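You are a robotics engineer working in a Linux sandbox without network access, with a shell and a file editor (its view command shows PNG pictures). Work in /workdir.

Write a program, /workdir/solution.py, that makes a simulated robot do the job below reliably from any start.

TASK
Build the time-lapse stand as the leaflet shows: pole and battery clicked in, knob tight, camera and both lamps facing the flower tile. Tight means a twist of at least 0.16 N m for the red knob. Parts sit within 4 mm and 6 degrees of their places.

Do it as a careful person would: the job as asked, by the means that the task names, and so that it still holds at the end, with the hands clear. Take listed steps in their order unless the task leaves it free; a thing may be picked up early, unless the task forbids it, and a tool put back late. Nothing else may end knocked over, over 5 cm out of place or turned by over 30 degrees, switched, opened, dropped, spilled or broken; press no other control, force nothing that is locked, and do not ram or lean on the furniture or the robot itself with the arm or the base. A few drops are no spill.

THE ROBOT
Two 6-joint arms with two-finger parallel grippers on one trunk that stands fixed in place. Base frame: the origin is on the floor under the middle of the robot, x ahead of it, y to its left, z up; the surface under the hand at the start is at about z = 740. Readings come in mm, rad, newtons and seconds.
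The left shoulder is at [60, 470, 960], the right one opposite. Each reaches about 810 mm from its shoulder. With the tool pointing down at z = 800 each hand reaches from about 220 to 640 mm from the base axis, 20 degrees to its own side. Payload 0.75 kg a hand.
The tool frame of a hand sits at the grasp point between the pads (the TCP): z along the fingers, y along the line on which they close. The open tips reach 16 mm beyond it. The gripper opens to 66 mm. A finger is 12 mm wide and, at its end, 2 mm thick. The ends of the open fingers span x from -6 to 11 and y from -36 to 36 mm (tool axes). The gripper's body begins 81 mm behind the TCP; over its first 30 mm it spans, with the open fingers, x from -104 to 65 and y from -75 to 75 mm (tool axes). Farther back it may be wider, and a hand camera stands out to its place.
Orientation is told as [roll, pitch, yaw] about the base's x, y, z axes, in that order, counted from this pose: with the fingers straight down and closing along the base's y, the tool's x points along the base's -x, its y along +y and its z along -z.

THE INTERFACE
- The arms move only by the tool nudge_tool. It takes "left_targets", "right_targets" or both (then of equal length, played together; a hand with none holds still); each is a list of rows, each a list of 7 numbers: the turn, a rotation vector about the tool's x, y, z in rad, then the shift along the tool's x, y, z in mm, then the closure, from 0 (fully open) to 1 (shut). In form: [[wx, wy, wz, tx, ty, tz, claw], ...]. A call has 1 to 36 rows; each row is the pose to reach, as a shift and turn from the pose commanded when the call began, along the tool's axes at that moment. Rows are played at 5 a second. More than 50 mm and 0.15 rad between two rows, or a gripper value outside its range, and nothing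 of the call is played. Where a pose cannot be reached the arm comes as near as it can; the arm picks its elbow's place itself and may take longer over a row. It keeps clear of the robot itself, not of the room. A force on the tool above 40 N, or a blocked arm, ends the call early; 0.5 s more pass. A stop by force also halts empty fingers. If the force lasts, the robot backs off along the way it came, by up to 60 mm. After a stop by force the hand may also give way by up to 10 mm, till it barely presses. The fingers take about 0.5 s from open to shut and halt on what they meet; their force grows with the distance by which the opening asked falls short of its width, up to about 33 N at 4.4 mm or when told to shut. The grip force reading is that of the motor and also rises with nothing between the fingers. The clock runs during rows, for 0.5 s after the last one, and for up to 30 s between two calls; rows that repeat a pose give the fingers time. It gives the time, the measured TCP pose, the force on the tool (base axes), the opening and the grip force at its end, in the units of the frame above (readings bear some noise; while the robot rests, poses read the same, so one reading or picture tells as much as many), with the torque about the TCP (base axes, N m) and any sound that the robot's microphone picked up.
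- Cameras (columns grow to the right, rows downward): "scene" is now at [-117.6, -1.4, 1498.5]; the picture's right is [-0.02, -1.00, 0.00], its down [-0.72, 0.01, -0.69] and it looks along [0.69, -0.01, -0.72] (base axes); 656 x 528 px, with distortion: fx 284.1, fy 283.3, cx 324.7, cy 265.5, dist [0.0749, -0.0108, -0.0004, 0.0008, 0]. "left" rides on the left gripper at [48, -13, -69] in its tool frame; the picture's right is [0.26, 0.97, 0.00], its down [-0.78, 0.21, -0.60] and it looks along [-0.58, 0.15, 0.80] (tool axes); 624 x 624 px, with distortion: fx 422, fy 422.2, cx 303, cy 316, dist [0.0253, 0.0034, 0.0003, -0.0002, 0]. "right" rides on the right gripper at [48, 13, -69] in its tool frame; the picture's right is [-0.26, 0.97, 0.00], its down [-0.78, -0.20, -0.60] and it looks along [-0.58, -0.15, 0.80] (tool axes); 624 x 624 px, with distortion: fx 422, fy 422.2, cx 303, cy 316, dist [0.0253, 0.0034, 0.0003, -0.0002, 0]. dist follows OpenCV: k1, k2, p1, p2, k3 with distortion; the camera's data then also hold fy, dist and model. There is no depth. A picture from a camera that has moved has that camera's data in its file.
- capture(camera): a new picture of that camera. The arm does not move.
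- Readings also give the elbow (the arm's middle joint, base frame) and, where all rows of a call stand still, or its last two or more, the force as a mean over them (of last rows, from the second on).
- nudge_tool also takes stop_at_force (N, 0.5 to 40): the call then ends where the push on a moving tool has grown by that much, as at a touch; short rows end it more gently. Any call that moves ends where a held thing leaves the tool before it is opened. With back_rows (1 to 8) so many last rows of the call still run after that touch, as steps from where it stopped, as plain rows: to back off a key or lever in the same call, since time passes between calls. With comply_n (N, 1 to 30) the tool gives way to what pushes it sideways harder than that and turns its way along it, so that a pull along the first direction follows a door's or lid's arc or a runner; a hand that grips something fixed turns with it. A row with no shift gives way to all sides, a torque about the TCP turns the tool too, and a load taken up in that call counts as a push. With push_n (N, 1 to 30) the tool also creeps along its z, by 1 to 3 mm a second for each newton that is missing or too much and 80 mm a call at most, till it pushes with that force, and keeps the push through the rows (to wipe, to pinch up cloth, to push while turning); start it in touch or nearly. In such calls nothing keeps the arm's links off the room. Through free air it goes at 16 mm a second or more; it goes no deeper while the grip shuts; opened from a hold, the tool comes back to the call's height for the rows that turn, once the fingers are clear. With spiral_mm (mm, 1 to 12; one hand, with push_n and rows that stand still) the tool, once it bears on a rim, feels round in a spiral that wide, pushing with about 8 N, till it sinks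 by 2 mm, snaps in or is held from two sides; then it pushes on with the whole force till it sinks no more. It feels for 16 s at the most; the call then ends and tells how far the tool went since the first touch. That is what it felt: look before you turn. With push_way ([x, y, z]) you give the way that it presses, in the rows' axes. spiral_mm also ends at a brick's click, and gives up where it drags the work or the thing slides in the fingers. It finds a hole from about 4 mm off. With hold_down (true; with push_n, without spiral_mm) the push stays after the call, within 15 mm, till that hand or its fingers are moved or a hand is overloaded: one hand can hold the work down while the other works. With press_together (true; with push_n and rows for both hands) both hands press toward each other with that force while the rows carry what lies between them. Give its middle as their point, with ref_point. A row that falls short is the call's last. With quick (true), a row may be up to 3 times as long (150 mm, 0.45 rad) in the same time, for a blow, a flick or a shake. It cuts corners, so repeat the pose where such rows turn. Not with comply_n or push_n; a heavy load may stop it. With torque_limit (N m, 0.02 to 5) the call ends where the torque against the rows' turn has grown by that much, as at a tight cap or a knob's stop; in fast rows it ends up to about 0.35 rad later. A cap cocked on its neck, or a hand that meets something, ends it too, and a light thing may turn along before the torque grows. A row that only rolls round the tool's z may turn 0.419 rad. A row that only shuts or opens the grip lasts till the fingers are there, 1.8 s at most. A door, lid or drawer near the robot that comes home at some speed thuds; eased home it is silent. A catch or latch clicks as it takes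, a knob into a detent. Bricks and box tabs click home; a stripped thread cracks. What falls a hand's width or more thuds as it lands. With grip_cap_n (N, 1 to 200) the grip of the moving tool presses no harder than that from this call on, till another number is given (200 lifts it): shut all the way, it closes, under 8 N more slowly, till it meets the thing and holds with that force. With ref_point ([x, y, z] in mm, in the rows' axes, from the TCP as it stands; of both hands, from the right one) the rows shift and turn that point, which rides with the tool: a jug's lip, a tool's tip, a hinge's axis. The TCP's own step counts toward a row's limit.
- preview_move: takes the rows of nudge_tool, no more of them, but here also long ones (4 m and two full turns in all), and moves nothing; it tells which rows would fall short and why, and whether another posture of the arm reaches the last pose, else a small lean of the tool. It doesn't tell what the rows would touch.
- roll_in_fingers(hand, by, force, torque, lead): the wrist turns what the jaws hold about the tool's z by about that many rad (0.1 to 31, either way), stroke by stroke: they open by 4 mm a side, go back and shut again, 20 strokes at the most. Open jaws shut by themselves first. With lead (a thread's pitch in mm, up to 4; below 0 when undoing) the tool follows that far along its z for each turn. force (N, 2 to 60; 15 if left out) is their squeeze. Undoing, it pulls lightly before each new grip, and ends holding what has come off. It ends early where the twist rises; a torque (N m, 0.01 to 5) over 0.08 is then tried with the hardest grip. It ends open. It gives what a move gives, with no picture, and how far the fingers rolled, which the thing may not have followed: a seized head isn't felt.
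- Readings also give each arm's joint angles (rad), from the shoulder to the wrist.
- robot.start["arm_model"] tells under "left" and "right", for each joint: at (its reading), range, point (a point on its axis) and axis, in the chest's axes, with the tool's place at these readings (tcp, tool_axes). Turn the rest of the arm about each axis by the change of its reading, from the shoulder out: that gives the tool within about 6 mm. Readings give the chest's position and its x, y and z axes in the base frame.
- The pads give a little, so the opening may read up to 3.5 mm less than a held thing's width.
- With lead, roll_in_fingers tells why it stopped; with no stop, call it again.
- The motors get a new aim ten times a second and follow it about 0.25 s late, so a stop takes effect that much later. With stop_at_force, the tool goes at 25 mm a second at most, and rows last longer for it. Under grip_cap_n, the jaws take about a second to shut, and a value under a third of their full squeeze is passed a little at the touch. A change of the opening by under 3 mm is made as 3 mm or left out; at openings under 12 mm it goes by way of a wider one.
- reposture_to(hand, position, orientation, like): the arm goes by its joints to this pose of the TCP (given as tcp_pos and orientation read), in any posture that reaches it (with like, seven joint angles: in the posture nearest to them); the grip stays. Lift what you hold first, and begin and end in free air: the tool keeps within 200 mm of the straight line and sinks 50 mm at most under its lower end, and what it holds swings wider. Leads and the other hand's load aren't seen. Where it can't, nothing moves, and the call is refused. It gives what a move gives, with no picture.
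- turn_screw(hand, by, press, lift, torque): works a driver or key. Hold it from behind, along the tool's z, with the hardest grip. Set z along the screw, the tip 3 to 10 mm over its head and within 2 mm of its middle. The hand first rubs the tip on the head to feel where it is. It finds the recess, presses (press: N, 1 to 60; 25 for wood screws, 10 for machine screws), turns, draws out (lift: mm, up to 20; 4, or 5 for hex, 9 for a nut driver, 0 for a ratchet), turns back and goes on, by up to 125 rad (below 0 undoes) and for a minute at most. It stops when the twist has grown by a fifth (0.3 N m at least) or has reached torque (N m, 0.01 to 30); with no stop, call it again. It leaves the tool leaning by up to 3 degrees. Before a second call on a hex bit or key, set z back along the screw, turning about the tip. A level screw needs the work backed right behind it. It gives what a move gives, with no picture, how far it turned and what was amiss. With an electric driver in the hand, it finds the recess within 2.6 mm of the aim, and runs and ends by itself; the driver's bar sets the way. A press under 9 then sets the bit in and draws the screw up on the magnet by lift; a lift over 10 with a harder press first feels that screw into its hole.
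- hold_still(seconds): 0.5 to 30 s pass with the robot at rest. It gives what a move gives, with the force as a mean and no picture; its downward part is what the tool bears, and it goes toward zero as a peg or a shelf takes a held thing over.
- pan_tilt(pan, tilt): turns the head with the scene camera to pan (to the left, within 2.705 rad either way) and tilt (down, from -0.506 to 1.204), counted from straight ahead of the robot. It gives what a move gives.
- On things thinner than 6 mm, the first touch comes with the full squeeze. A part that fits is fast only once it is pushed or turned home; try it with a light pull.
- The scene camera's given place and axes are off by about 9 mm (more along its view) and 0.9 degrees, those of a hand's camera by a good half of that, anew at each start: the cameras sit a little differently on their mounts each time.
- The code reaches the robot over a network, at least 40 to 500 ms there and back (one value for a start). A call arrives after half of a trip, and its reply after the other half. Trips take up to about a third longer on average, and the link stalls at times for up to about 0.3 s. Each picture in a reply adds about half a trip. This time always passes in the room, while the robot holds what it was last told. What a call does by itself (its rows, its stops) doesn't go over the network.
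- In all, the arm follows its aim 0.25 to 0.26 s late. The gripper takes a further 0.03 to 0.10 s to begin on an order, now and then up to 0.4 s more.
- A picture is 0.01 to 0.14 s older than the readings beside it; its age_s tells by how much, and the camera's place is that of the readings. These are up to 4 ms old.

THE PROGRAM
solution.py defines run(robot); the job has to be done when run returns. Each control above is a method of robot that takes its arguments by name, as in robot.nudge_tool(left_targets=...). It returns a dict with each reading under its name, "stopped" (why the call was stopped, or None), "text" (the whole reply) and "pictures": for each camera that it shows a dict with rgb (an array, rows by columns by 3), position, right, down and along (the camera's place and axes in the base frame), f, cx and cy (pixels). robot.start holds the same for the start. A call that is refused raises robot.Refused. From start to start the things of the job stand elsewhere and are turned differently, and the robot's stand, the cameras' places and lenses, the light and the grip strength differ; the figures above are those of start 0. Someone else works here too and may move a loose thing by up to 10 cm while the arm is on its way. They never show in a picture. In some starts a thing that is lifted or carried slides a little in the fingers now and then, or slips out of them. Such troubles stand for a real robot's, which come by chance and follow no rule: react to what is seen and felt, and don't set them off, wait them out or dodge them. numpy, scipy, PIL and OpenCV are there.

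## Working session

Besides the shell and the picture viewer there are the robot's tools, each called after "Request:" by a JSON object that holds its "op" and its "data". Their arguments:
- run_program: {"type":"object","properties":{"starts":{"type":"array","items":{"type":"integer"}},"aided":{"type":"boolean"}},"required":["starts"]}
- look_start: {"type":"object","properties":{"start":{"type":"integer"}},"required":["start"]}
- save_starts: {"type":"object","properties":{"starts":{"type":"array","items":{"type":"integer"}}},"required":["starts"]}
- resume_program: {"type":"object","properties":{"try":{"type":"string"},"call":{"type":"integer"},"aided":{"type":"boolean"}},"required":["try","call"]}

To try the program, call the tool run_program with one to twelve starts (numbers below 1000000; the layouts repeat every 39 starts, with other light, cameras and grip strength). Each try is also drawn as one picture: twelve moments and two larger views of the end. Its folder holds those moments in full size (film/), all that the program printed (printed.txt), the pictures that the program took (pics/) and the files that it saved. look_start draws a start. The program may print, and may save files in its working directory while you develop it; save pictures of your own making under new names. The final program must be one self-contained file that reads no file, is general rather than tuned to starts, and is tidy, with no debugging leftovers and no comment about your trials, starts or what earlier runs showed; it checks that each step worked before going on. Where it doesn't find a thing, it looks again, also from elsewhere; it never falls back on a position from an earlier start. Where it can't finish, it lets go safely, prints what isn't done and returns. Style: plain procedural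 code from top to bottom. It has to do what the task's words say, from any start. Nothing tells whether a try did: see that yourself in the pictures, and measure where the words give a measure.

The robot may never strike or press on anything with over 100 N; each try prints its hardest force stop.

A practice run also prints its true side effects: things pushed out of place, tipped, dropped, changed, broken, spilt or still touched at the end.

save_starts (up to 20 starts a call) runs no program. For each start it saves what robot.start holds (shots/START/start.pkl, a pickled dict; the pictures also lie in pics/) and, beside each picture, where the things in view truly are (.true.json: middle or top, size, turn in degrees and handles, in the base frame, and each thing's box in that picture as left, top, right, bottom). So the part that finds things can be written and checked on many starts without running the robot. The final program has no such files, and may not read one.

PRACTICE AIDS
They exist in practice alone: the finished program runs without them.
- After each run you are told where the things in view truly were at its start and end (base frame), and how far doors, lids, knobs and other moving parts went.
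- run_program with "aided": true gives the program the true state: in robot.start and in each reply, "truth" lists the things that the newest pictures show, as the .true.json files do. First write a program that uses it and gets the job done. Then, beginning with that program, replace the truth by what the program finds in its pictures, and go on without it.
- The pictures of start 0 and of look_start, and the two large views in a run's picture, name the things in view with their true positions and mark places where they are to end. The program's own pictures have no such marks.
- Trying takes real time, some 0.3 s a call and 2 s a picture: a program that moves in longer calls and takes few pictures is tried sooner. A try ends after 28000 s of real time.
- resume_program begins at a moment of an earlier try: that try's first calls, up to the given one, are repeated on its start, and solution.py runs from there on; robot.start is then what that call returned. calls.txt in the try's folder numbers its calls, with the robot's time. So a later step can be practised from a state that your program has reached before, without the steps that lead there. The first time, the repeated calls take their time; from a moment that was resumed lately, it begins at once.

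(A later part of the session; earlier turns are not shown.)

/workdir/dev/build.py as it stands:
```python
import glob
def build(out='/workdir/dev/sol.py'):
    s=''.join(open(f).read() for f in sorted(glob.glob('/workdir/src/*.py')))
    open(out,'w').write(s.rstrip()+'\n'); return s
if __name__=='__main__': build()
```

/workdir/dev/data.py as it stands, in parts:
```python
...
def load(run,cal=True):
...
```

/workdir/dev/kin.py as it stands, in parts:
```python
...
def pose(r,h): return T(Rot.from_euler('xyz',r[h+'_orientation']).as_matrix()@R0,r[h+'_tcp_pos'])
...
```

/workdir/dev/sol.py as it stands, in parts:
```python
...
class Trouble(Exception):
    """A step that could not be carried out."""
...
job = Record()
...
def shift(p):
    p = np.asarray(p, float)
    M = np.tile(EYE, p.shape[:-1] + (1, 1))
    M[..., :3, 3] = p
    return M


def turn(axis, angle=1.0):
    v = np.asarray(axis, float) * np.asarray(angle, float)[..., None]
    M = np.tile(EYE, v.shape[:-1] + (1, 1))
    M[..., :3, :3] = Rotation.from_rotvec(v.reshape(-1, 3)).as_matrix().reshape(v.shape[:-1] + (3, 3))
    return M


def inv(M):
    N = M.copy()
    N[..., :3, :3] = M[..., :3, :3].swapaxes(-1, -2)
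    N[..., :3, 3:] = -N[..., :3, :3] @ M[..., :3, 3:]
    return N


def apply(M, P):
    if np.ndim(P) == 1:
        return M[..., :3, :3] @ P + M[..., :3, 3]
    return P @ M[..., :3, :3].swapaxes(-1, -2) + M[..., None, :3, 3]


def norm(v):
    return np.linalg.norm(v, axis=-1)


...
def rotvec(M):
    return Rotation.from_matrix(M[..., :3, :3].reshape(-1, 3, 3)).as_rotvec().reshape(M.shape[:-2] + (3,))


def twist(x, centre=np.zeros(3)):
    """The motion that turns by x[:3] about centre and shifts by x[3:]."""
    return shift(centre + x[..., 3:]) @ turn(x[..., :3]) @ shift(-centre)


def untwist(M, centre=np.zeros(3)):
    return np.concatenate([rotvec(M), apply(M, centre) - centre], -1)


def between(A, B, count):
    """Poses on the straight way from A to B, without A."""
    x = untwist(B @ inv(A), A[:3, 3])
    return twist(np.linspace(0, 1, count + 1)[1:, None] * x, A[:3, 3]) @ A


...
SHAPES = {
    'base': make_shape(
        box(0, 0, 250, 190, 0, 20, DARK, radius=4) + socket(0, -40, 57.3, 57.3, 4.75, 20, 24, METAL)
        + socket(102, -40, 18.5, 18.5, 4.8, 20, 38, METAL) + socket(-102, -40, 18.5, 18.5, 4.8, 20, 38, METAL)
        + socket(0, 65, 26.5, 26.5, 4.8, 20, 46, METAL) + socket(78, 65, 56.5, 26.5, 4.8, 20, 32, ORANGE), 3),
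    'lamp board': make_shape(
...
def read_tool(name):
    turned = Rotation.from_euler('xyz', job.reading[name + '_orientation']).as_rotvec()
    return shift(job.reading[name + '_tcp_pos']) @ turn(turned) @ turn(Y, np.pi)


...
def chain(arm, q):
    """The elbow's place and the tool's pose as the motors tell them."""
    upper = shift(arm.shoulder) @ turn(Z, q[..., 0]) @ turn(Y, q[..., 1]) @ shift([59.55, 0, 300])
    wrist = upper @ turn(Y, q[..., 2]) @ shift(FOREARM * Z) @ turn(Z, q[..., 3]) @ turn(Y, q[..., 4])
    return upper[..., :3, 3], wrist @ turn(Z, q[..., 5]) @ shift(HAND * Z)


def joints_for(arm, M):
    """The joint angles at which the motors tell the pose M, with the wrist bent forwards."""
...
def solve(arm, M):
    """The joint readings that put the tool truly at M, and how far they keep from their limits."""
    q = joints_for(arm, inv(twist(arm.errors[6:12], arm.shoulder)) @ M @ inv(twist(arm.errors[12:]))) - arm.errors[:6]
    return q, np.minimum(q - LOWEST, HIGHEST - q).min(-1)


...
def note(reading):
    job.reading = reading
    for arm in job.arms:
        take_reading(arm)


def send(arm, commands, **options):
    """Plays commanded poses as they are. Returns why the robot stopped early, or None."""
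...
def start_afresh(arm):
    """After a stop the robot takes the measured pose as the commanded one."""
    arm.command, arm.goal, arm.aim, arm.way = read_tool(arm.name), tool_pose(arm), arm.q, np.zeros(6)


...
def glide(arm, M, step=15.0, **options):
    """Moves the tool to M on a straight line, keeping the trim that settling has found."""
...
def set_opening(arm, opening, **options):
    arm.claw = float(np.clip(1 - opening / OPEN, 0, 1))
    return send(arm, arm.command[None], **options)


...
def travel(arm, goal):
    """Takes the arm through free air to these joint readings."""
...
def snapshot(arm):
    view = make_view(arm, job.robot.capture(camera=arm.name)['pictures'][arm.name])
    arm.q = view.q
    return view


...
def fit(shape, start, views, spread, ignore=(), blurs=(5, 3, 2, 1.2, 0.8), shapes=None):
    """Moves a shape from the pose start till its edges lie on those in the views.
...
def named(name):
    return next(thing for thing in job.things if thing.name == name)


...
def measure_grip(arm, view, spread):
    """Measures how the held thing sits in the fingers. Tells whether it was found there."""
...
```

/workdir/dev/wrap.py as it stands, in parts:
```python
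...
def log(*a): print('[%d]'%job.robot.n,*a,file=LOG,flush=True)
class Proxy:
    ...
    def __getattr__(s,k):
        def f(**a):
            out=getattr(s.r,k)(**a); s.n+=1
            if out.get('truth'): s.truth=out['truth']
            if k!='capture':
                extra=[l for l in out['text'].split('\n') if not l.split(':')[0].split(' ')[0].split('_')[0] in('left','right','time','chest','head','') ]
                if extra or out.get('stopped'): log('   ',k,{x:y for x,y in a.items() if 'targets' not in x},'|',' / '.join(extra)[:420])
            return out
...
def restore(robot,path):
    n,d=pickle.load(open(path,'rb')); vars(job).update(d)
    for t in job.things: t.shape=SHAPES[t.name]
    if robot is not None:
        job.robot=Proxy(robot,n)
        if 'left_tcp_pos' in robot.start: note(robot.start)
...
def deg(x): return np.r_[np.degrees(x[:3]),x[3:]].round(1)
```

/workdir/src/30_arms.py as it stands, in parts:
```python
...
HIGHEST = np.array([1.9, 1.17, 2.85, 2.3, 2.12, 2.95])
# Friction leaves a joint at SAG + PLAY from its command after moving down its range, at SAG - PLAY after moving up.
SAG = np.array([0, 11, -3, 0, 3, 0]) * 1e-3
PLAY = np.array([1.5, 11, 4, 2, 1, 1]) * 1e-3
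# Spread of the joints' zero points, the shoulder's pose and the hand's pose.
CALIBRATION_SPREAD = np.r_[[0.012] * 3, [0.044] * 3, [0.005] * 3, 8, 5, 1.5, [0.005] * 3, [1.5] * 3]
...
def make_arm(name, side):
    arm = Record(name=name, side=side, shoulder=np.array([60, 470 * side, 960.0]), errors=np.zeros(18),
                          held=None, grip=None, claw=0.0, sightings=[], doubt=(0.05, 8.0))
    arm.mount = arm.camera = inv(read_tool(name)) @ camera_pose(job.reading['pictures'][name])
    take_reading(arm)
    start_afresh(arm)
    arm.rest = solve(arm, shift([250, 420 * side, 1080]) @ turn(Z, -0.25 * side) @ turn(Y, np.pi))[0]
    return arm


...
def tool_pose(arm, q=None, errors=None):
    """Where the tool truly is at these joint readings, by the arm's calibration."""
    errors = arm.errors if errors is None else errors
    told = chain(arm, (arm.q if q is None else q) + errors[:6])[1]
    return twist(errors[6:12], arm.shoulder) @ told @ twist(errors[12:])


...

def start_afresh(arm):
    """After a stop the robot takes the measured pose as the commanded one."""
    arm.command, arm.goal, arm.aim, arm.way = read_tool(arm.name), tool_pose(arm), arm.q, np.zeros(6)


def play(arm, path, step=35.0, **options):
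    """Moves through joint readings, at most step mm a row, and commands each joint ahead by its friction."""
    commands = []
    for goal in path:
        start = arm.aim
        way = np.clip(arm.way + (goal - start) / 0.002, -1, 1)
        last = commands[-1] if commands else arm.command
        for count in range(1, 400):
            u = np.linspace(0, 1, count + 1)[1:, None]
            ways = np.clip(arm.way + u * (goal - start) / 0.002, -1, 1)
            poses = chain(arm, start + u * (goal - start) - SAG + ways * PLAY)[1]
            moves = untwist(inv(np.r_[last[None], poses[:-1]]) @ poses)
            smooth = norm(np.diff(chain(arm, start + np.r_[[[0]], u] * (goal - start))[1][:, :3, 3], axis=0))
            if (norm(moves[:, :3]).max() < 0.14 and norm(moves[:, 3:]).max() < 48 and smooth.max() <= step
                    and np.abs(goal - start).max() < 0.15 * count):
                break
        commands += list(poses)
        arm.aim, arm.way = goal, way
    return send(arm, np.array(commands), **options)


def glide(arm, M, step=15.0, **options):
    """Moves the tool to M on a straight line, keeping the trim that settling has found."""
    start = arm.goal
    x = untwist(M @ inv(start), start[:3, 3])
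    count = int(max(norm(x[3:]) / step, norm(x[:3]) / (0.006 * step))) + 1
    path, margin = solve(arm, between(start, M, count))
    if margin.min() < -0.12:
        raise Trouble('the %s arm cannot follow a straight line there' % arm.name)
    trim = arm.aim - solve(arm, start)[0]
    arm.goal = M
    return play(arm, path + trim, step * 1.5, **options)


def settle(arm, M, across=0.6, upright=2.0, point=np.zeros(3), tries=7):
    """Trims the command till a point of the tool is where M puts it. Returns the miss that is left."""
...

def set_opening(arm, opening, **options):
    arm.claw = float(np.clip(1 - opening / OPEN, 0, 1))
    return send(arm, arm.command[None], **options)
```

```bash
cd /workdir; r=$(ls -d runs/*|tail -1); echo $r; cut -c1-560 $r/log.txt
```

```text
runs/021_start0
[178] still
[178] [[ 17.9  17.9  17.9  17.9  17.9  17.9  15.9  15.9]
 [ 17.3  15.4  15.4  15.4  15.4  15.4  15.4  15.4]
 [ -6.6  -5.8  -5.8  -5.8  -5.8  -5.8  -5.8  -5.8]
 [ -0.9  -0.9  -0.9  -1.   -1.1  -1.1  -1.1  -1.1]
 [ -0.7  -0.6  -0.5  -0.5  -0.4  -0.3  -0.3  -0.2]
 [-12.4 -12.2 -12.  -11.9 -11.6 -11.4 -11.3 -11.1]]
[186] tiny
[186] [[ 15.9  16.9  16.9  16.9  14.9  14.9  14.9  14.9]
 [ 15.4  13.6  13.6  13.6  13.6  13.6  13.6  13.6]
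 [ -5.8  -5.   -5.   -5.   -5.   -5.   -5.   -5. ]
 [ -1.2  -1.2  -1.3  -1.3  -1.2  -1.2  -1.2  -1.2]
 [ -0.1  -0.   -0.    0.1  -0.1  -0.1  -0.   -0. ]
 [-10.9 -10.7 -10.6 -10.4 -10.2 -10.   -9.9  -9.7]]
[194] tiny x4
[194] [[14.9 14.9 12.9 12.9 12.9 12.9 12.9 12.9]
 [12.7 12.7 11.8 11.8 11.8 11.8 11.8 10.9]
 [-4.6 -4.6 -4.2 -4.2 -4.2 -4.2 -4.2 -3.7]
 [-1.  -1.  -1.1 -1.2 -1.2 -1.1 -1.2 -1.1]
 [ 0.2  0.3  0.1  0.2  0.3  0.3  0.4  0.4]
 [-9.4 -9.1 -8.8 -8.6 -8.2 -7.9 -7.8 -7.5]]
[202] out and back
[202] [[10.9 10.9 10.9 10.9  7.9 10.9 10.9  5.9]
 [ 9.   9.   7.2  7.2  4.5  5.4  5.4  2.6]
 [-4.9 -4.9 -4.1 -4.1 -3.8 -3.2 -3.2 -5. ]
 [ 1.1  1.   0.8  1.2  1.6  2.1  2.4  2.6]
 [ 1.5  1.5  1.5  1.9  0.8  2.6  2.7  0.8]
 [-6.  -5.4 -6.2 -6.5 -4.  -5.1 -4.3 -1.6]]
[206] hold
[206] [[ 7.9  7.9  7.9  7.9]
 [ 4.5  4.5  4.5  4.5]
 [-5.8 -5.8 -5.8 -3.8]
 [ 2.3  2.2  2.   1.8]
 [ 0.9  0.9  1.   1. ]
 [-2.  -2.  -2.2 -2.4]]
[212] repost
[212] [[12.9 14.9 14.9 14.9 14.9 13.8]
 [10.9 10.9 10.9 10.9 10.9 12.7]
 [ 3.3  3.3  3.3  3.3  3.3  2.4]
 [ 0.4  0.4  0.4  0.3  0.3  0.1]
 [ 2.   1.9  1.9  1.9  1.9  1.9]
 [-7.9 -8.  -8.1 -8.3 -8.4 -8.5]]
[212] [0.756, 0.391, 0.0, 1.354, 0.302, 1.08, 2.246] [-0.756, 0.391, 1.354, -0.303, 1.081, -2.248]
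```

```bash
cd /workdir; cat > solution.py <<'E'
import sys; sys.path.insert(0,'/workdir/dev')
from wrap import *
def run(robot):
    restore(robot,'/workdir/runs/015_start0/ck_survey.pkl')
    arm=job.arms[1]; D=[]
    set_opening(arm,0)
    for p,yaw,lean in (([420,-330,746],0.3,0.0),([400,-320,746],0.9,0.5)):
        M=shift(p)@turn(Z,yaw)@turn(Y,np.pi-lean)@shift(-16*Z)
        travel(arm,solve(arm,shift(30*Z)@M)[0]); glide(arm,shift(-3*Z)@M); C=arm.command
        for d in ([0,0,-10],[0,0,-20],[0,0,-30],[0,0,-40],[8,0,-40],[0,12,-40],[-8,0,-40],[0,-12,-40],[0,0,-20],[0,0,0]):
            if send(arm,np.array([shift(d)@C]*2)): break
            D.append((joints_for(arm,arm.command),arm.q,arm.force,job.reading['right_moment'],job.reading['right_joint angles']))
            log(d,arm.force,(sol.read_tool('right')[:3,3]-C[:3,3]).round(1))
        start_afresh(arm); glide(arm,shift(50*Z)@arm.goal)
    pickle.dump(D,open('D.pkl','wb')); log(list(job.reading))
E
python dev/build.py
```

```text
(no output)
```

Request:
{"op": "resume_program", "data": {"try": "015_start0", "call": 63}}

```text
start 0: the program ran to its end; ended at 169 s after 11 calls; force stops 2, the hardest at 40 N; side effects: none; picture: runs/022_start0/film.png
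truly, at the start (base frame, mm): stand base middle [415.0, -11.0, 763.0], turned -89.0 degrees; flower tile middle [305.0, -213.0, 754.0], turned -110.0 degrees; camera boom middle [479.0, -193.0, 765.0], turned -86.0 degrees; counterweight middle [321.0, 266.0, 756.0], turned 87.0 degrees; little camera middle [682.0, -246.0, 758.0], turned 0.0 degrees; little lamp middle [439.0, 257.0, 764.0], turned 67.0 degrees; little lamp middle [440.0, 167.0, 755.0], turned 89.0 degrees; orange battery middle [389.0, 260.0, 759.0], turned -155.0 degrees; square pole middle [490.0, 299.0, 833.0], turned -95.0 degrees; red knob middle [345.0, 175.0, 758.0], turned 26.0 degrees; pole and lamp board middle [416.0, 259.0, 750.0], turned -94.0 degrees; boom and camera board middle [408.0, -265.0, 748.0], turned -90.0 degrees; camera stand leaflet middle [746.0, 109.0, 873.0], turned -108.0 degrees
truly, at the end (base frame, mm): stand base middle [415.0, -11.0, 763.0], turned -89.0 degrees; flower tile middle [327.0, -205.0, 754.0], turned -108.0 degrees; camera boom middle [500.0, -182.0, 765.0], turned -85.0 degrees; counterweight middle [321.0, 266.0, 756.0], turned 87.0 degrees; little camera middle [682.0, -246.0, 758.0], turned 0.0 degrees; little lamp middle [439.0, 257.0, 764.0], turned 67.0 degrees; little lamp middle [440.0, 167.0, 755.0], turned 89.0 degrees; orange battery middle [389.0, 260.0, 759.0], turned -155.0 degrees; square pole middle [490.0, 299.0, 833.0], turned -95.0 degrees; red knob middle [345.0, 175.0, 758.0], turned 26.0 degrees; boom and camera board middle [431.0, -255.0, 748.0], turned -89.0 degrees; pole and lamp board middle [416.0, 259.0, 750.0], turned -94.0 degrees
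```

```bash
cd /workdir; r=$(ls -d runs/*|tail -1); echo $r; cut -c1-560 $r/log.txt; cat > /tmp/t.py <<E
import os,sys; os.chdir('/tmp'); sys.path.insert(0,'/workdir/dev')
from wrap import *
restore(None,'/workdir/runs/015_start0/ck_survey.pkl'); arm=job.arms[1]
D=pickle.load(open('/workdir/$r/D.pkl','rb')); A=[];B=[]
for c,q,F,Mo,j in D:
    T=chain(arm,q)[1]; J=untwist(chain(arm,q+1e-4*np.eye(6))[1]@inv(T),T[:3,3])/1e-4
    A.append(c-q); B.append(-J@np.r_[Mo,np.array(F)/1000])
A,B=np.array(A),np.array(B)
for k in range(6):
    p=np.polyfit(B[:,k],A[:,k],1); print(k,'kp %.1f'%(1/p[0]),'offset %.1f'%(p[1]*1e3),'res %.1f'%((A[:,k]-np.polyval(p,B[:,k])).std()*1e3),'range',np.ptp(A[:,k]*1e3).round())
E
python /tmp/t.py
```

```text
runs/022_start0
[67] [0, 0, -10] [-8.2 -3.8 26.1] [4.8 3.4 3. ]
[68]     nudge_tool {} | stops so far: 1, the hardest at 40 N / stopped in row 2 (right hand): the force on the tool passed its limit at 40 N (the readings are from after the stop); the commanded pose is now the measured one
[69]     nudge_tool {} | stops so far: 1, the hardest at 40 N
[70]     nudge_tool {} | stops so far: 1, the hardest at 40 N
[71]     nudge_tool {} | stops so far: 1, the hardest at 40 N
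[72]     nudge_tool {} | stops so far: 1, the hardest at 40 N
[72] [0, 0, -10] [-14.8  -4.6  30.7] [7.5 2.7 5.7]
[73]     nudge_tool {} | stops so far: 2, the hardest at 40 N / stopped in row 2 (right hand): the force on the tool passed its limit at 40 N (the readings are from after the stop); the commanded pose is now the measured one
[74]     nudge_tool {} | stops so far: 2, the hardest at 40 N
[74] ['stopped', 'text', 'time', 'left_tcp_pos', 'left_orientation', 'left_wrist_force', 'left_moment', 'left_width', 'left_gripper_force', 'left_joint angles', 'left_elbow', 'right_tcp_pos', 'right_orientation', 'right_wrist_force', 'right_moment', 'right_width', 'right_gripper_force', 'right_joint angles', 'right_elbow', "right joints allow a turn about the tool's z of", 'chest position', 'chest axes', 'head pan, tilt', 'stops so far', 'pictures']
0 kp -164.7 offset 0.3 res 0.0 range 3.0
1 kp 21.6 offset -338.5 res 0.0 range 12.0
2 kp 247.5 offset 3.2 res 0.0 range 7.0
3 kp 3.5 offset -43.3 res 0.0 range 26.0
4 kp 110.0 offset 3.3 res 0.0 range 7.0
5 kp 1.8 offset -35.6 res 0.0 range 25.0
```

```bash
cd /workdir; sed -i "s/'time','chest','head','')/'time','chest','head','stops','')/" dev/wrap.py; cat > solution.py <<'E'
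import sys; sys.path.insert(0,'/workdir/dev')
from wrap import *
K=np.array([43,265,227,10.5,37,10.4])
def run(robot):
    restore(robot,'/workdir/runs/015_start0/ck_survey.pkl')
    arm=job.arms[1]; D=[]
    set_opening(arm,0)
    for p,yaw,lean in (([470,-450,740],0.3,0.0),([590,-330,740],0.9,0.5)):
        M=shift(p)@turn(Z,yaw)@turn(Y,np.pi-lean)@shift(-16*Z)
        travel(arm,solve(arm,shift(30*Z)@M)[0]); glide(arm,shift(-2*Z)@M); C=sol.read_tool('right'); q=arm.q
        T=chain(arm,q)[1]; J=untwist(chain(arm,q+1e-4*np.eye(6))[1]@inv(T),apply(T,16*Z))/1e-4
        for d in ([0,0,-6],[0,0,-12],[0,0,-18],[0,0,-24],[5,0,-24],[0,4,-24],[-5,0,-24],[0,-4,-24],[0,0,-12],[0,0,0]):
            c=chain(arm,q+J[:,3:]@np.array(d)/1000/K)[1]
            if send(arm,np.r_[between(arm.command,c,2),c[None]]): break
            D.append((joints_for(arm,arm.command),arm.q,arm.force,job.reading['right_moment'],job.reading['right_joint angles']))
            log(d,arm.force,deg(untwist(sol.read_tool('right')@inv(C),C[:3,3])))
        start_afresh(arm); glide(arm,shift(50*Z)@arm.goal)
    pickle.dump(D,open('D.pkl','wb'))
E
python dev/build.py
```

```text
(no output)
```

Request:
{"op": "resume_program", "data": {"try": "015_start0", "call": 63}}

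```text
start 0: the program ran to its end; ended at 192 s after 27 calls; force stops 0; side effects: none; picture: runs/023_start0/film.png
truly, at the start (base frame, mm): stand base middle [415.0, -11.0, 763.0], turned -89.0 degrees; flower tile middle [305.0, -213.0, 754.0], turned -110.0 degrees; camera boom middle [479.0, -193.0, 765.0], turned -86.0 degrees; counterweight middle [321.0, 266.0, 756.0], turned 87.0 degrees; little camera middle [682.0, -246.0, 758.0], turned 0.0 degrees; little lamp middle [439.0, 257.0, 764.0], turned 67.0 degrees; little lamp middle [440.0, 167.0, 755.0], turned 89.0 degrees; orange battery middle [389.0, 260.0, 759.0], turned -155.0 degrees; square pole middle [490.0, 299.0, 833.0], turned -95.0 degrees; red knob middle [345.0, 175.0, 758.0], turned 26.0 degrees; pole and lamp board middle [416.0, 259.0, 750.0], turned -94.0 degrees; boom and camera board middle [408.0, -265.0, 748.0], turned -90.0 degrees; camera stand leaflet middle [746.0, 109.0, 873.0], turned -108.0 degrees
truly, at the end (base frame, mm): stand base middle [415.0, -11.0, 763.0], turned -89.0 degrees; flower tile middle [305.0, -213.0, 754.0], turned -110.0 degrees; camera boom middle [479.0, -193.0, 765.0], turned -86.0 degrees; counterweight middle [321.0, 266.0, 756.0], turned 87.0 degrees; little camera middle [682.0, -246.0, 758.0], turned 0.0 degrees; little lamp middle [439.0, 257.0, 764.0], turned 67.0 degrees; little lamp middle [440.0, 167.0, 755.0], turned 89.0 degrees; orange battery middle [389.0, 260.0, 759.0], turned -155.0 degrees; square pole middle [490.0, 299.0, 833.0], turned -95.0 degrees; red knob middle [345.0, 175.0, 758.0], turned 26.0 degrees; boom and camera board middle [408.0, -265.0, 748.0], turned -90.0 degrees; pole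 and lamp board middle [416.0, 259.0, 750.0], turned -94.0 degrees
```

```bash
cd /workdir; r=$(ls -d runs/*|tail -1); echo $r; cut -c1-260 $r/log.txt; sed -i "s#runs/022_start0#$r#" /tmp/t.py; python /tmp/t.py
```

```text
runs/023_start0
[67] [0, 0, -6] [-2.9 -1.4  7.7] [ 0.3  0.2 -0.1  0.1  0.  -0.1]
[68] [0, 0, -12] [-0.3 -0.2 13.9] [ 0.4  0.1  0.2  0.2 -0.2 -0.3]
[69] [0, 0, -18] [ 1.  -1.9 19. ] [ 0.4  0.1  0.2  0.3 -0.2 -0.4]
[70] [0, 0, -24] [ 5.2 -0.5 22.9] [ 0.4  0.1  0.2  0.3 -0.3 -0.5]
[71] [5, 0, -24] [-7.7 -1.2 29.4] [ 0.5  0.   0.2  0.4 -0.1 -0.4]
[72] [0, 4, -24] [  3.7 -10.   26.7] [ 1.2  0.1 -0.2  0.4  0.1 -0.1]
[73] [-5, 0, -24] [17.1 -0.8 17.9] [ 0.3  0.3  1.  -0.6  0.2 -0.3]
[74] [0, -4, -24] [ 5.2  7.4 27.2] [-0.8  0.2  1.6 -0.6  0.2 -0.8]
[75] [0, 0, -12] [-0.5 -0.9 16.4] [ 0.3  0.2  0.8 -0.6  0.2 -0.2]
[76] [0, 0, 0] [-4.  -2.   6.8] [ 0.8  0.3  0.1 -0.5 -0.   0.1]
[80] [0, 0, -6] [ 0.6 -0.1 10.5] [-0.9 -0.4  0.4  1.1  0.6 -0.1]
[81] [0, 0, -12] [ 6.   1.9 11. ] [-1.8 -0.8  1.7  0.8  0.9 -0.2]
[82] [0, 0, -18] [11.   3.7 17. ] [-2.9 -1.3  2.8  0.6  1.5 -0.3]
[83] [0, 0, -24] [ 9.2  3.2 22.8] [-3.7 -1.5  3.8  0.5  1.8 -0.5]
[84] [5, 0, -24] [ 1.2  2.6 25.8] [-3.7 -1.5  3.8  0.6  1.7 -0.6]
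[85] [0, 4, -24] [ 9.9 -2.6 21. ] [-3.5 -1.2  3.8  0.   2.1 -0.2]
[86] [-5, 0, -24] [18.5  4.2 22.8] [-4.3 -1.3  5.3 -1.3  2.1 -0.5]
[87] [0, -4, -24] [11.  10.6 28.8] [-4.7 -1.5  5.6 -1.2  1.4 -0.9]
[88] [0, 0, -12] [ 3.4  0.1 16.9] [-2.1 -0.5  2.5 -1.1  1.1 -0.2]
[89] [0, 0, 0] [-5.8 -2.1  4.3] [-0.3  0.2  0.1  0.1  1.1  0.1]
0 kp 68.6 offset -6.2 res 4.5 range 118.0
1 kp 283.7 offset -4.1 res 3.4 range 56.0
2 kp 324.8 offset 4.8 res 2.8 range 52.0
3 kp 107.7 offset -13.4 res 12.2 range 63.0
4 kp 106.9 offset -1.0 res 5.8 range 66.0
5 kp 20.5 offset 4.0 res 13.1 range 48.0
```

```bash
cd /workdir; python - <<'E'
s=open('src/30_arms.py').read()
a=s.index('# Friction leaves'); b=s.index('# Spread of the joints')
s=s[:a]+'''# Where friction leaves each joint, from its command, after it has moved down and up its range; and its stiffness.
LAG = np.array([[2, 24, 2, 2, 5, 2], [-2, 0, -8, -2, 2, -2]]) * 1e-3
STIFFNESS = np.array([80, 285, 320, 100, 107, 20]) * 1e3
'''+s[b:]
s=s.replace("doubt=(0.05, 8.0))","doubt=(0.05, 8.0), lag=LAG.copy())")
a=s.index('def start_afresh'); b=s.index('def set_opening')
s=s[:a]+'''def start_afresh(arm):
    """After a stop the robot takes the measured pose as the commanded one."""
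    arm.command, arm.goal, arm.aim, arm.way = read_tool(arm.name), tool_pose(arm), arm.q, np.zeros(6)


def commands_for(arm, q, way):
    """The poses to command so that the joints, moving this way, come to rest at q in spite of their friction."""
    return chain(arm, q - (arm.lag[0] * (1 - way) + arm.lag[1] * (1 + way)) / 2)[1]


def play(arm, path, step=35.0, free=True, **options):
    """Moves through joint readings, at most step mm a row. In free air it learns the friction from where it ends."""
    commands = [arm.command]
    first = start = arm.q if free else arm.aim
    for goal in path:
        for count in range(1, 400):
            q = np.linspace(start, goal, count + 1)
            ways = np.clip(arm.way + (q[1:] - start) / 0.0015, -1, 1)
            poses = commands_for(arm, q[1:], ways)
            moves = untwist(inv(np.r_[commands[-1][None], poses[:-1]]) @ poses)
            if (norm(moves[:, :3]).max() < 0.14 and norm(moves[:, 3:]).max() < 48 and np.abs(q[1] - q[0]).max() < 0.15
                    and norm(np.diff(chain(arm, q)[1][:, :3, 3], axis=0)).max() <= step):
                break
        commands += list(poses)
        start, arm.way = goal, ways[-1]
    arm.aim = start
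    stopped = send(arm, np.array(commands[1:]), **options)
    if free and not stopped:
        sides = np.array([arm.way < -0.9, arm.way > 0.9]) & (np.abs(arm.aim - first) > 0.001)
        arm.lag = np.clip(arm.lag + 0.75 * sides * (arm.q - arm.aim), LAG - 0.03, LAG + 0.03)
    return stopped


def glide(arm, *poses, step=15.0, **options):
    """Moves the tool through poses on straight lines."""
    line = []
    for start, M in zip((arm.goal, *poses), poses):
        x = untwist(M @ inv(start), start[:3, 3])
        line += list(between(start, M, int(max(norm(x[3:]) / step, norm(x[:3]) / (0.006 * step))) + 1))
    path, margin = solve(arm, np.array(line))
    if margin.min() < -0.15:
        raise Trouble('the %s arm cannot follow a straight line there' % arm.name)
    arm.goal = poses[-1]
    return play(arm, path, step * 1.5, **options)


def miss_at(arm, M, point):
    """The turn, and the shift of a point of the tool, that would bring the tool to M."""
    now = tool_pose(arm)
    return untwist(M @ inv(now), apply(now, point))


def settle(arm, M, across=0.8, upright=1.5, point=np.zeros(3), tries=5):
    """Moves to M till a point of the tool is near enough to its place. Returns the miss that is left."""
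    for _ in range(tries):
        glide(arm, M)
        miss = miss_at(arm, M, point)
        if norm(miss[3:5]) < across and abs(miss[5]) < upright and norm(miss[:3]) < across / 70:
            break
    return miss


'''+s[b:]
open('src/30_arms.py','w').write(s)
s=open('dev/wrap.py').read()
s=s.replace("    for t in job.things: t.shape=SHAPES[t.name]\n","    for t in job.things: t.shape=SHAPES[t.name]; vars(t).setdefault('failures',[])\n    for a in job.arms: vars(a).setdefault('lag',LAG.copy())\n")
s+='''def state(arm,goal,tag):
    P=tool_pose(arm)@arm.grip
    log(tag,'off',deg(untwist(inv(goal)@P)),'F',arm.force,'w',arm.opening)
'''
open('dev/wrap.py','w').write(s)
E
cat > solution.py <<'E'
import sys; sys.path.insert(0,'/workdir/dev')
from wrap import *
def run(robot):
    restore(robot,'/workdir/runs/017_start0/ck_pole.pkl')
    b=named('base'); t=named('pole'); arm=job.arms[0]; rng=np.random.default_rng(1)
    goal=min([b.pose@shift([0,65,20])@turn(Z,k*np.pi/2) for k in range(4)],key=lambda M:norm(rotvec(inv(M)@t.pose)))
    a=13;h=26
    for trial in range(14):
        tl=[0,0.06,0.1][trial%3] if trial<12 else 0
        err=np.r_[rng.normal(size=2)*0.5*(tl>0),0]
        best=max([(1,1),(1,-1),(-1,1),(-1,-1)],key=lambda s:solve(arm,goal@shift(30*Z)@turn([-s[1]*.1,s[0]*.1,0])@inv(arm.grip))[1])
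        sx,sy=best; C=np.array([sx*a,sy*a,0.]); d=np.array([sx,sy,0.])*(tl>0)
        P=lambda o,z,u: goal@shift(err+o*d+(h+z)*Z)@twist(np.r_[-sy*tl*u,sx*tl*u,0,0,0,0],C)@inv(arm.grip)
        n=job.robot.n; foot=apply(arm.grip,C)
        glide(arm,P(-2.2,12,1)); m=settle(arm,P(-2.2,3,1),0.6,1.2,foot); log('tilt',tl,'calls',job.robot.n-n,'miss',deg(m),'lag',(arm.lag*1e3).round().tolist())
        g=goal@shift(h*Z)
        glide(arm,P(-2.2,-1.5,1),P(0,-2,1),P(2,-2.5,1),P(2,-3.5,1),free=False,step=3); state(arm,g,'  registered')
        glide(arm,P(1.5,-5,.5),P(1,-6,0),P(0,-8,0),free=False,step=3); state(arm,g,'  straight')
        glide(arm,P(0,14,0),free=False)
        g0=arm.grip; ok=measure_grip(arm,snapshot(arm),1); log('  grip',ok,round(arm.grip_score,2),deg(untwist(arm.grip@inv(g0))))
    r=fit(b.shape,b.pose,[snapshot(arm)],[.003,.003,.02,2,2,.7],[b]); log('base',deg(untwist(inv(b.pose)@r.parts[0].pose)))
E
python dev/build.py
```

```text
(no output)
```

Request:
{"op": "resume_program", "data": {"try": "017_start0", "call": 168}}

```text
start 0: the program ran to its end; ended at 459 s after 139 calls; force stops 0; side effects: rig pole is still touched; picture: runs/024_start0/film.png
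truly, at the start (base frame, mm): stand base middle [415.0, -11.0, 763.0], turned -89.0 degrees; flower tile middle [305.0, -213.0, 754.0], turned -110.0 degrees; camera boom middle [479.0, -193.0, 765.0], turned -86.0 degrees; counterweight middle [321.0, 266.0, 756.0], turned 87.0 degrees; little camera middle [682.0, -246.0, 758.0], turned 0.0 degrees; little lamp middle [439.0, 257.0, 764.0], turned 67.0 degrees; little lamp middle [440.0, 167.0, 755.0], turned 89.0 degrees; orange battery middle [389.0, 260.0, 759.0], turned -155.0 degrees; square pole middle [490.0, 299.0, 833.0], turned -95.0 degrees; red knob middle [345.0, 175.0, 758.0], turned 26.0 degrees; pole and lamp board middle [416.0, 259.0, 750.0], turned -94.0 degrees; boom and camera board middle [408.0, -265.0, 748.0], turned -90.0 degrees; camera stand leaflet middle [746.0, 109.0, 873.0], turned -108.0 degrees
truly, at the end (base frame, mm): stand base middle [415.0, -11.0, 763.0], turned -89.0 degrees; flower tile middle [376.0, -11.0, 768.0], turned 91.0 degrees; camera boom middle [479.0, -193.0, 765.0], turned -86.0 degrees; counterweight middle [320.0, 266.0, 756.0], turned 88.0 degrees; little camera middle [682.0, -246.0, 758.0], turned 0.0 degrees; little lamp middle [438.0, 257.0, 764.0], turned 67.0 degrees; little lamp middle [440.0, 167.0, 755.0], turned 89.0 degrees; orange battery middle [388.0, 260.0, 759.0], turned -155.0 degrees; square pole middle [481.0, -11.0, 889.0], turned -89.0 degrees; red knob middle [344.0, 175.0, 758.0], turned 26.0 degrees; camera stand leaflet middle [746.0, 109.0, 873.0], turned -108.0 degrees; pole and lamp board middle [416.0, 259.0, 750.0], turned -94.0 degrees; boom and camera board middle [408.0, -265.0, 748.0], turned -90.0 degrees
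```

```bash
cd /workdir; r=$(ls -d runs/*|tail -1); echo $r; cut -c1-200 $r/log.txt
```

```text
runs/024_start0
[174] tilt 0 calls 6 miss [ 0.3  0.7 -0.2 -4.6  0.8 -5.8] lag [[2.0, 44.0, -26.0, 13.0, 24.0, -2.0], [-4.0, 5.0, -35.0, -2.0, 12.0, -11.0]]
[175]   registered off [ 0.5 -0.3  0.  -0.9  2.9 -0.7] F [ 11.5 -11.2  -0.3] w 25.2
[176]   straight off [ 0.4 -0.4  0.1 -0.1  2.4 -0.7] F [ 0.5 -0.4 -1.2] w 25.2
[178]   grip True 0.88 [-0.1  0.4  0.3 -0.2  0.2  1.1]
[184] tilt 0.06 calls 6 miss [ 0.1  0.1 -0.  -0.8  0.2 -3.5] lag [[3.0, 42.0, -2.0, 10.0, 13.0, -3.0], [-3.0, 2.0, -6.0, 2.0, 3.0, -3.0]]
[185]   registered off [ 3.9 -3.9  0.1 -0.4 -0.4  2. ] F [11.1 -9.9 -2.6] w 25.2
[186]   straight off [ 0.3 -0.3  0.   1.5  0.8 -2.1] F [-11.1  11.4   1.2] w 25.2
[188]   grip True 0.87 [ 0.1 -0.7 -0.2  0.1 -0.1 -0.1]
[193] tilt 0.1 calls 5 miss [ 0.  -0.1  0.   0.   0.6 -0.2] lag [[3.0, 40.0, 5.0, 6.0, 10.0, 7.0], [-3.0, -1.0, -10.0, -1.0, -3.0, -1.0]]
[194]   registered off [ 5.8 -5.7  0.  -1.2 -0.7  0.7] F [ 7.4 -8.2 -1.8] w 25.2
[195]   straight off [ 0.2 -0.1  0.3  0.8  2.  -1.8] F [-11.4  11.4   0.9] w 25.2
[197]   grip True 0.83 [ 0.2 -0.2 -0.2  0.  -0.  -0. ]
[203] tilt 0 calls 6 miss [-0.1 -0.1  0.   1.2 -2.3 -0.7] lag [[3.0, 32.0, 20.0, 4.0, 3.0, 7.0], [-3.0, -11.0, 2.0, -1.0, -8.0, -4.0]]
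[204]   registered off [ 0.1 -0.1 -0.2  0.3  1.7 -1.5] F [-8.8  8.  -3. ] w 25.2
[205]   straight off [ 0.2 -0.2 -0.   1.   2.4 -1.9] F [ 2.8 -2.6  3.4] w 25.2
[207]   grip True 0.82 [ 0.2 -0.1 -0.1 -0.  -0.   0. ]
[213] tilt 0.06 calls 6 miss [ 0.   0.2 -0.  -0.6 -0.3 -1.4] lag [[2.0, 36.0, 0.0, 11.0, 20.0, 1.0], [-3.0, -1.0, -21.0, 1.0, 4.0, -6.0]]
[214]   registered off [ 3.3 -3.9  0.2  0.8 -1.6 -3.9] F [ 10.4 -10.1  -1.3] w 25.2
[215]   straight off [-0.5  0.2  0.3  0.6 -1.5 -9.1] F [-12.1  11.8  -2.1] w 25.2
[217]   grip True 0.88 [-0.3  0.6  0.1 -0.1 -0.1 -0. ]
[223] tilt 0.1 calls 6 miss [-0.1 -0.   0.3  0.2 -0.7  4. ] lag [[4.0, 35.0, 3.0, 5.0, 9.0, 1.0], [-3.0, -1.0, -2.0, -1.0, 4.0, 6.0]]
[224]   registered off [ 5.9 -6.   0.5 -0.5 -0.1  0.9] F [ 8.4 -8.8 -1.7] w 25.2
[225]   straight off [ 0.4 -0.4  0.1  2.4  2.4 -2.1] F [-11.3  11.3   1. ] w 25.2
[227]   grip True 0.87 [ 0.2 -0.  -0.   0.  -0.   0.1]
[233] tilt 0 calls 6 miss [ 0.1  0.4 -0.1 -2.3 -0.  -1.5] lag [[4.0, 50.0, 3.0, 11.0, 30.0, 1.0], [-3.0, -1.0, -37.0, -1.0, 4.0, -7.0]]
[234]   registered off [ 0.3 -0.3  0.3  0.9  1.4 -1.9] F [ 16.1 -14.4   0.1] w 25.2
[235]   straight off [ 0.6 -0.7  0.3  3.   2.3 -2.1] F [ 12.4 -11.6   0.9] w 25.2
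[237]   grip True 0.86 [ 0. -0.  0.  0.  0. -0.]
[243] tilt 0.06 calls 6 miss [-0.1  0.4 -0.2 -0.9 -0.6 -3.2] lag [[6.0, 40.0, 9.0, 10.0, 14.0, 1.0], [-3.0, -1.0, -15.0, -4.0, -0.0, -3.0]]
[244]   registered off [ 3.5 -3.8  0.2 -0.2 -2.6 -0.5] F [10.3 -9.4  0.6] w 25.2
[245]   straight off [ 0.6 -0.3 -0.   2.1  2.5 -2. ] F [-11.   11.   -0.3] w 25.2
[247]   grip True 0.85 [ 0.1  0.  -0.  -0.  -0.   0. ]
[253] tilt 0.1 calls 6 miss [ 0.8  0.6 -0.3 -3.2  5.  -4.9] lag [[5.0, 42.0, 2.0, 9.0, 16.0, 0.0], [-3.0, 0.0, -27.0, -4.0, -0.0, -7.0]]
[254]   registered off [ 5.7 -6.   0.2 -2.6 -3.1  0.2] F [ 4.  -4.1 -0.4] w 25.2
[255]   straight off [ 0.3 -0.1  0.2 -0.2  2.7 -2. ] F [-11.1  11.8   1.2] w 25.2
[257]   grip True 0.86 [-0.3  0.4  0.3  0.1  0.   0.1]
[263] tilt 0 calls 6 miss [ 0.2  0.2 -0.   0.   2.5 -8.4] lag [[3.0, 52.0, -25.0, 11.0, 27.0, -2.0], [3.0, 0.0, -34.0, -0.0, -3.0, -4.0]]
[264]   registered off [-0.3 -0.1 -0.   2.4 -2.5 -6.5] F [ 15.2 -14.4  -0.8] w 25.2
[265]   straight off [-0.3 -0.1  0.   2.3 -2.6 -6.3] F [ 8.9 -8.3 -2.8] w 25.2
[267]   grip True 0.84 [-0.3 -0.8  0.4 -0.8  0.5 -0.2]
[273] tilt 0.06 calls 6 miss [-0.1 -0.1  0.3  0.3 -0.3  0.2] lag [[3.0, 47.0, -3.0, 7.0, 11.0, 3.0], [-4.0, -1.0, -26.0, -2.0, 8.0, -5.0]]
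[274]   registered off [ 3.5 -3.6  0.1 -3.8 -4.   0.2] F [ 4.7 -5.1 -1.5] w 25.2
[275]   straight off [ 0.4 -0.5  0.3  2.1  1.7 -1.6] F [-10.5   9.8   2.2] w 25.2
[277]   grip True 0.78 [ 0.1 -1.6 -0.3  0.7 -0.3 -0.2]
[283] tilt 0.1 calls 6 miss [-0.3 -0.5  0.1  2.2 -1.1  3.7] lag [[1.0, 36.0, -0.0, 11.0, 8.0, 3.0], [-4.0, -0.0, -10.0, 4.0, 6.0, -5.0]]
[284]   registered off [ 5.5 -5.9 -0.  -1.  -2.3 -3.1] F [ 8.7 -8.4 -2.5] w 25.2
[285]   straight off [ 0.1 -0.6  0.5  2.8  2.7 -1.4] F [-11.4  10.7   2.4] w 25.2
[287]   grip True 0.83 [ 0.2 -1.3 -0.1 -0.  -0.1  0. ]
[292] tilt 0 calls 5 miss [-0.1 -0.3 -0.2 -0.  -0.2 -0.4] lag [[2.0, 44.0, -10.0, 13.0, 17.0, 3.0], [-5.0, -0.0, -26.0, 0.0, 10.0, -8.0]]
[293]   registered off [-0.2 -0.6  0.6  2.8  0.4 -1.8] F [ 4.  -3.1  9.5] w 25.2
[294]   straight off [-0.1 -1.   0.5  4.8  0.8 -1.9] F [ 1.7 -1.4 10.7] w 25.2
[296]   grip True 0.79 [ 0.  -1.6  0.   0.6 -0.2 -0.1]
[302] tilt 0 calls 6 miss [ 0.1  0.2  0.3 -0.5  0.5 -2.1] lag [[6.0, 38.0, -14.0, 9.0, 14.0, 3.0], [-3.0, 1.0, -16.0, 2.0, 18.0, -4.0]]
[303]   registered off [ 0.2 -0.4 -0.   2.3 -0.3 -1.6] F [-4.9  5.5  0.9] w 25.2
[304]   straight off [ 0.2 -1.   0.4  5.5  0.5 -1.9] F [ 2.2 -1.1  9.4] w 25.2
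[306]   grip True 0.79 [ 0.1 -1.5  0.3  0.3 -0.1 -0.3]
[307] base [-0.  -0.1  0.1 -0.3 -0.2  0.4]
```

```bash
cd /workdir; cat > solution.py <<'E'
import sys; sys.path.insert(0,'/workdir/dev')
from wrap import *
def run(robot):
    restore(robot,'/workdir/runs/017_start0/ck_pole.pkl')
    arm=job.arms[0]
    glide(arm,shift(25*Z)@arm.goal); glide(arm,shift([-30,30,45])@arm.goal)
    qc=joints_for(arm,arm.command)
    def go():
        C=chain(arm,qc)[1]; send(arm,np.array([C@turn(Z,-.024),C,C@turn(Z,-.024),C]))
    go(); go()
    for j,steps in ((0,[.5]*7+[-.5]*14),(4,[1]*7+[-1]*11),(3,[1.5]*5+[-1.5]*8),(1,[4]*14+[1]*6),(2,[3]*10+[-3]*12)):
        q0=arm.q.copy(); c0=qc.copy(); out=[]; oth=[]
        for s in steps:
            qc[j]+=s*1e-3; go(); out.append((arm.q-q0)[j]*1e3); oth.append((arm.q-q0)*1e3)
        log('joint',j,'q-c',((q0-c0)*1e3).round(1)); log(' cmd',np.cumsum(steps).tolist()); log(' got',np.round(out,1).tolist()); log(' others',np.ptp(oth,axis=0).round(1))
E
python dev/build.py
```

```text
(no output)
```

Request:
{"op": "resume_program", "data": {"try": "017_start0", "call": 168}}

```text
start 0: the program ran to its end; ended at 447 s after 98 calls; force stops 0; side effects: rig pole is still touched; picture: runs/025_start0/film.png
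truly, at the start (base frame, mm): stand base middle [415.0, -11.0, 763.0], turned -89.0 degrees; flower tile middle [305.0, -213.0, 754.0], turned -110.0 degrees; camera boom middle [479.0, -193.0, 765.0], turned -86.0 degrees; counterweight middle [321.0, 266.0, 756.0], turned 87.0 degrees; little camera middle [682.0, -246.0, 758.0], turned 0.0 degrees; little lamp middle [439.0, 257.0, 764.0], turned 67.0 degrees; little lamp middle [440.0, 167.0, 755.0], turned 89.0 degrees; orange battery middle [389.0, 260.0, 759.0], turned -155.0 degrees; square pole middle [490.0, 299.0, 833.0], turned -95.0 degrees; red knob middle [345.0, 175.0, 758.0], turned 26.0 degrees; pole and lamp board middle [416.0, 259.0, 750.0], turned -94.0 degrees; boom and camera board middle [408.0, -265.0, 748.0], turned -90.0 degrees; camera stand leaflet middle [746.0, 109.0, 873.0], turned -108.0 degrees
truly, at the end (base frame, mm): stand base middle [415.0, -11.0, 763.0], turned -89.0 degrees; flower tile middle [376.0, -11.0, 768.0], turned 91.0 degrees; camera boom middle [479.0, -193.0, 765.0], turned -86.0 degrees; counterweight middle [320.0, 266.0, 756.0], turned 88.0 degrees; little camera middle [682.0, -246.0, 758.0], turned 0.0 degrees; little lamp middle [438.0, 257.0, 764.0], turned 67.0 degrees; little lamp middle [440.0, 167.0, 755.0], turned 89.0 degrees; orange battery middle [388.0, 260.0, 759.0], turned -155.0 degrees; square pole middle [451.0, 20.0, 919.0], turned -90.0 degrees; red knob middle [344.0, 175.0, 758.0], turned 26.0 degrees; pole and lamp board middle [416.0, 259.0, 750.0], turned -94.0 degrees; camera stand leaflet middle [746.0, 109.0, 873.0], turned -108.0 degrees; boom and camera board middle [408.0, -265.0, 748.0], turned -90.0 degrees
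```

```bash
cd /workdir; r=$(ls -d runs/*|tail -1); echo $r; cut -c1-260 $r/log.txt
```

```text
runs/025_start0
[193] joint 0 q-c [-1.9 33.2 -9.4  4.2  9.4 -6.5]
[193]  cmd [0.5, 1.0, 1.5, 2.0, 2.5, 3.0, 3.5, 3.0, 2.5, 2.0, 1.5, 1.0, 0.5, 0.0, -0.5, -1.0, -1.5, -2.0, -2.5, -3.0, -3.5]
[193]  got [1.1, 0.8, 0.7, 1.8, 1.5, 2.0, 3.5, 3.5, 4.1, 3.4, 3.6, 4.0, 3.5, 4.0, 3.0, 2.4, 2.6, 1.9, 0.6, -0.4, -1.2]
[193]  others [ 5.3 10.5 27.6  5.9 19.9 11.2]
[211] joint 4 q-c [  0.4  21.2 -16.3   8.   11.7 -11. ]
[211]  cmd [1, 2, 3, 4, 5, 6, 7, 6, 5, 4, 3, 2, 1, 0, -1, -2, -3, -4]
[211]  got [4.3, 4.4, 4.0, 4.0, 6.8, 7.0, 9.4, 9.5, 2.7, 3.1, 11.4, 3.8, -3.3, 4.3, 2.4, 0.2, -4.1, -5.7]
[211]  others [ 1.6  3.7 13.3  4.4 17.2  7.2]
[224] joint 3 q-c [ -0.9  17.7 -10.3   6.8  10.   -9.5]
[224]  cmd [1.5, 3.0, 4.5, 6.0, 7.5, 6.0, 4.5, 3.0, 1.5, 0.0, -1.5, -3.0, -4.5]
[224]  got [1.1, 2.0, 3.5, 6.3, 4.3, 5.3, 6.1, 5.1, 1.5, 1.3, 1.0, 0.2, 0.0]
[224]  others [ 0.8  2.5 13.1  6.3 13.8  7.7]
[244] joint 1 q-c [ -1.2  18.2 -20.3  11.4  13.8  -8.8]
[244]  cmd [4, 8, 12, 16, 20, 24, 28, 32, 36, 40, 44, 48, 52, 56, 57, 58, 59, 60, 61, 62]
[244]  got [0.9, 0.4, -1.2, 1.6, 4.0, 7.9, 12.5, 17.8, 21.5, 22.5, 27.1, 29.0, 39.7, 42.0, 45.2, 45.2, 46.3, 45.5, 47.7, 48.9]
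[244]  others [ 1.2 50.1 20.3  7.8 14.5 13.3]
[266] joint 2 q-c [-0.3  5.1 -0.5 -0.7  6.8  1. ]
[266]  cmd [3, 6, 9, 12, 15, 18, 21, 24, 27, 30, 27, 24, 21, 18, 15, 12, 9, 6, 3, 0, -3, -6]
[266]  got [2.8, -3.0, -3.3, 4.0, 4.6, 11.6, 8.8, 20.3, 27.1, 38.6, 34.6, 19.2, 15.2, 15.7, 11.1, 13.0, 11.7, 9.8, -4.0, -6.4, -4.1, -4.6]
[266]  others [ 1.7  5.  45.1  6.1 15.8 11. ]
```

```bash
cd /workdir; cat > solution.py <<'E'
import sys; sys.path.insert(0,'/workdir/dev')
from wrap import *
def run(robot):
    restore(robot,'/workdir/runs/017_start0/ck_pole.pkl')
    arm=job.arms[0]
    glide(arm,shift(25*Z)@arm.goal); glide(arm,shift([-30,30,45])@arm.goal)
    qc=joints_for(arm,arm.command); C=arm.command; D=chain(arm,qc+[.008,0,0,0,0,0])[1]
    def series(tag,f,n=9):
        out=[];P=[];J=[]
        for k in range(n):
            f(k); out.append((arm.q-qc)*1e3); P.append(sol.read_tool('left')[:3,3]-C[:3,3]); J.append(np.delete(job.reading['left_joint angles'],2)*1e3)
        sd=lambda A:(np.diff(A[1:],axis=0).std(0)/1.41).round(1)
        log(tag,'q',sd(out),'read joints',sd(J),'pos',sd(P),'mean',np.mean(out,0).round(),'t',job.reading['time'])
    series('plain',lambda k:send(arm,np.array([D,C])))
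    series('plain long',lambda k:send(arm,np.array([D]+[C]*8)))
    series('stop40',lambda k:send(arm,np.array([D,C]),stop_at_force=40))
    series('quick',lambda k:send(arm,np.array([D,C]),quick=True))
    series('slow',lambda k:send(arm,np.r_[between(C,D,8),between(D,C,16)]))
    series('comply',lambda k:send(arm,np.array([D,C]),comply_n=30))
    def rep(k):
        for M in (D,C):
            o=Rotation.from_matrix((M@turn(Y,-np.pi))[:3,:3]).as_euler('xyz')
            note(job.robot.reposture_to(hand='left',position=M[:3,3].tolist(),orientation=o.tolist()))
    series('repost',rep)
E
python dev/build.py
```

```text
(no output)
```

Request:
{"op": "resume_program", "data": {"try": "017_start0", "call": 168}}

```text
start 0: the program ran to its end; ended at 427 s after 74 calls; force stops 0; side effects: rig pole is still touched; picture: runs/026_start0/film.png
truly, at the start (base frame, mm): stand base middle [415.0, -11.0, 763.0], turned -89.0 degrees; flower tile middle [305.0, -213.0, 754.0], turned -110.0 degrees; camera boom middle [479.0, -193.0, 765.0], turned -86.0 degrees; counterweight middle [321.0, 266.0, 756.0], turned 87.0 degrees; little camera middle [682.0, -246.0, 758.0], turned 0.0 degrees; little lamp middle [439.0, 257.0, 764.0], turned 67.0 degrees; little lamp middle [440.0, 167.0, 755.0], turned 89.0 degrees; orange battery middle [389.0, 260.0, 759.0], turned -155.0 degrees; square pole middle [490.0, 299.0, 833.0], turned -95.0 degrees; red knob middle [345.0, 175.0, 758.0], turned 26.0 degrees; pole and lamp board middle [416.0, 259.0, 750.0], turned -94.0 degrees; boom and camera board middle [408.0, -265.0, 748.0], turned -90.0 degrees; camera stand leaflet middle [746.0, 109.0, 873.0], turned -108.0 degrees
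truly, at the end (base frame, mm): stand base middle [415.0, -11.0, 763.0], turned -89.0 degrees; flower tile middle [376.0, -11.0, 768.0], turned 91.0 degrees; camera boom middle [479.0, -193.0, 765.0], turned -86.0 degrees; counterweight middle [320.0, 266.0, 756.0], turned 88.0 degrees; little camera middle [682.0, -246.0, 758.0], turned 0.0 degrees; little lamp middle [438.0, 257.0, 764.0], turned 67.0 degrees; little lamp middle [440.0, 167.0, 755.0], turned 89.0 degrees; orange battery middle [388.0, 260.0, 759.0], turned -155.0 degrees; square pole middle [452.0, 24.0, 946.0], turned -89.0 degrees; red knob middle [344.0, 175.0, 758.0], turned 26.0 degrees; pole and lamp board middle [416.0, 259.0, 750.0], turned -94.0 degrees; camera stand leaflet middle [746.0, 109.0, 873.0], turned -108.0 degrees; boom and camera board middle [408.0, -265.0, 748.0], turned -90.0 degrees
```

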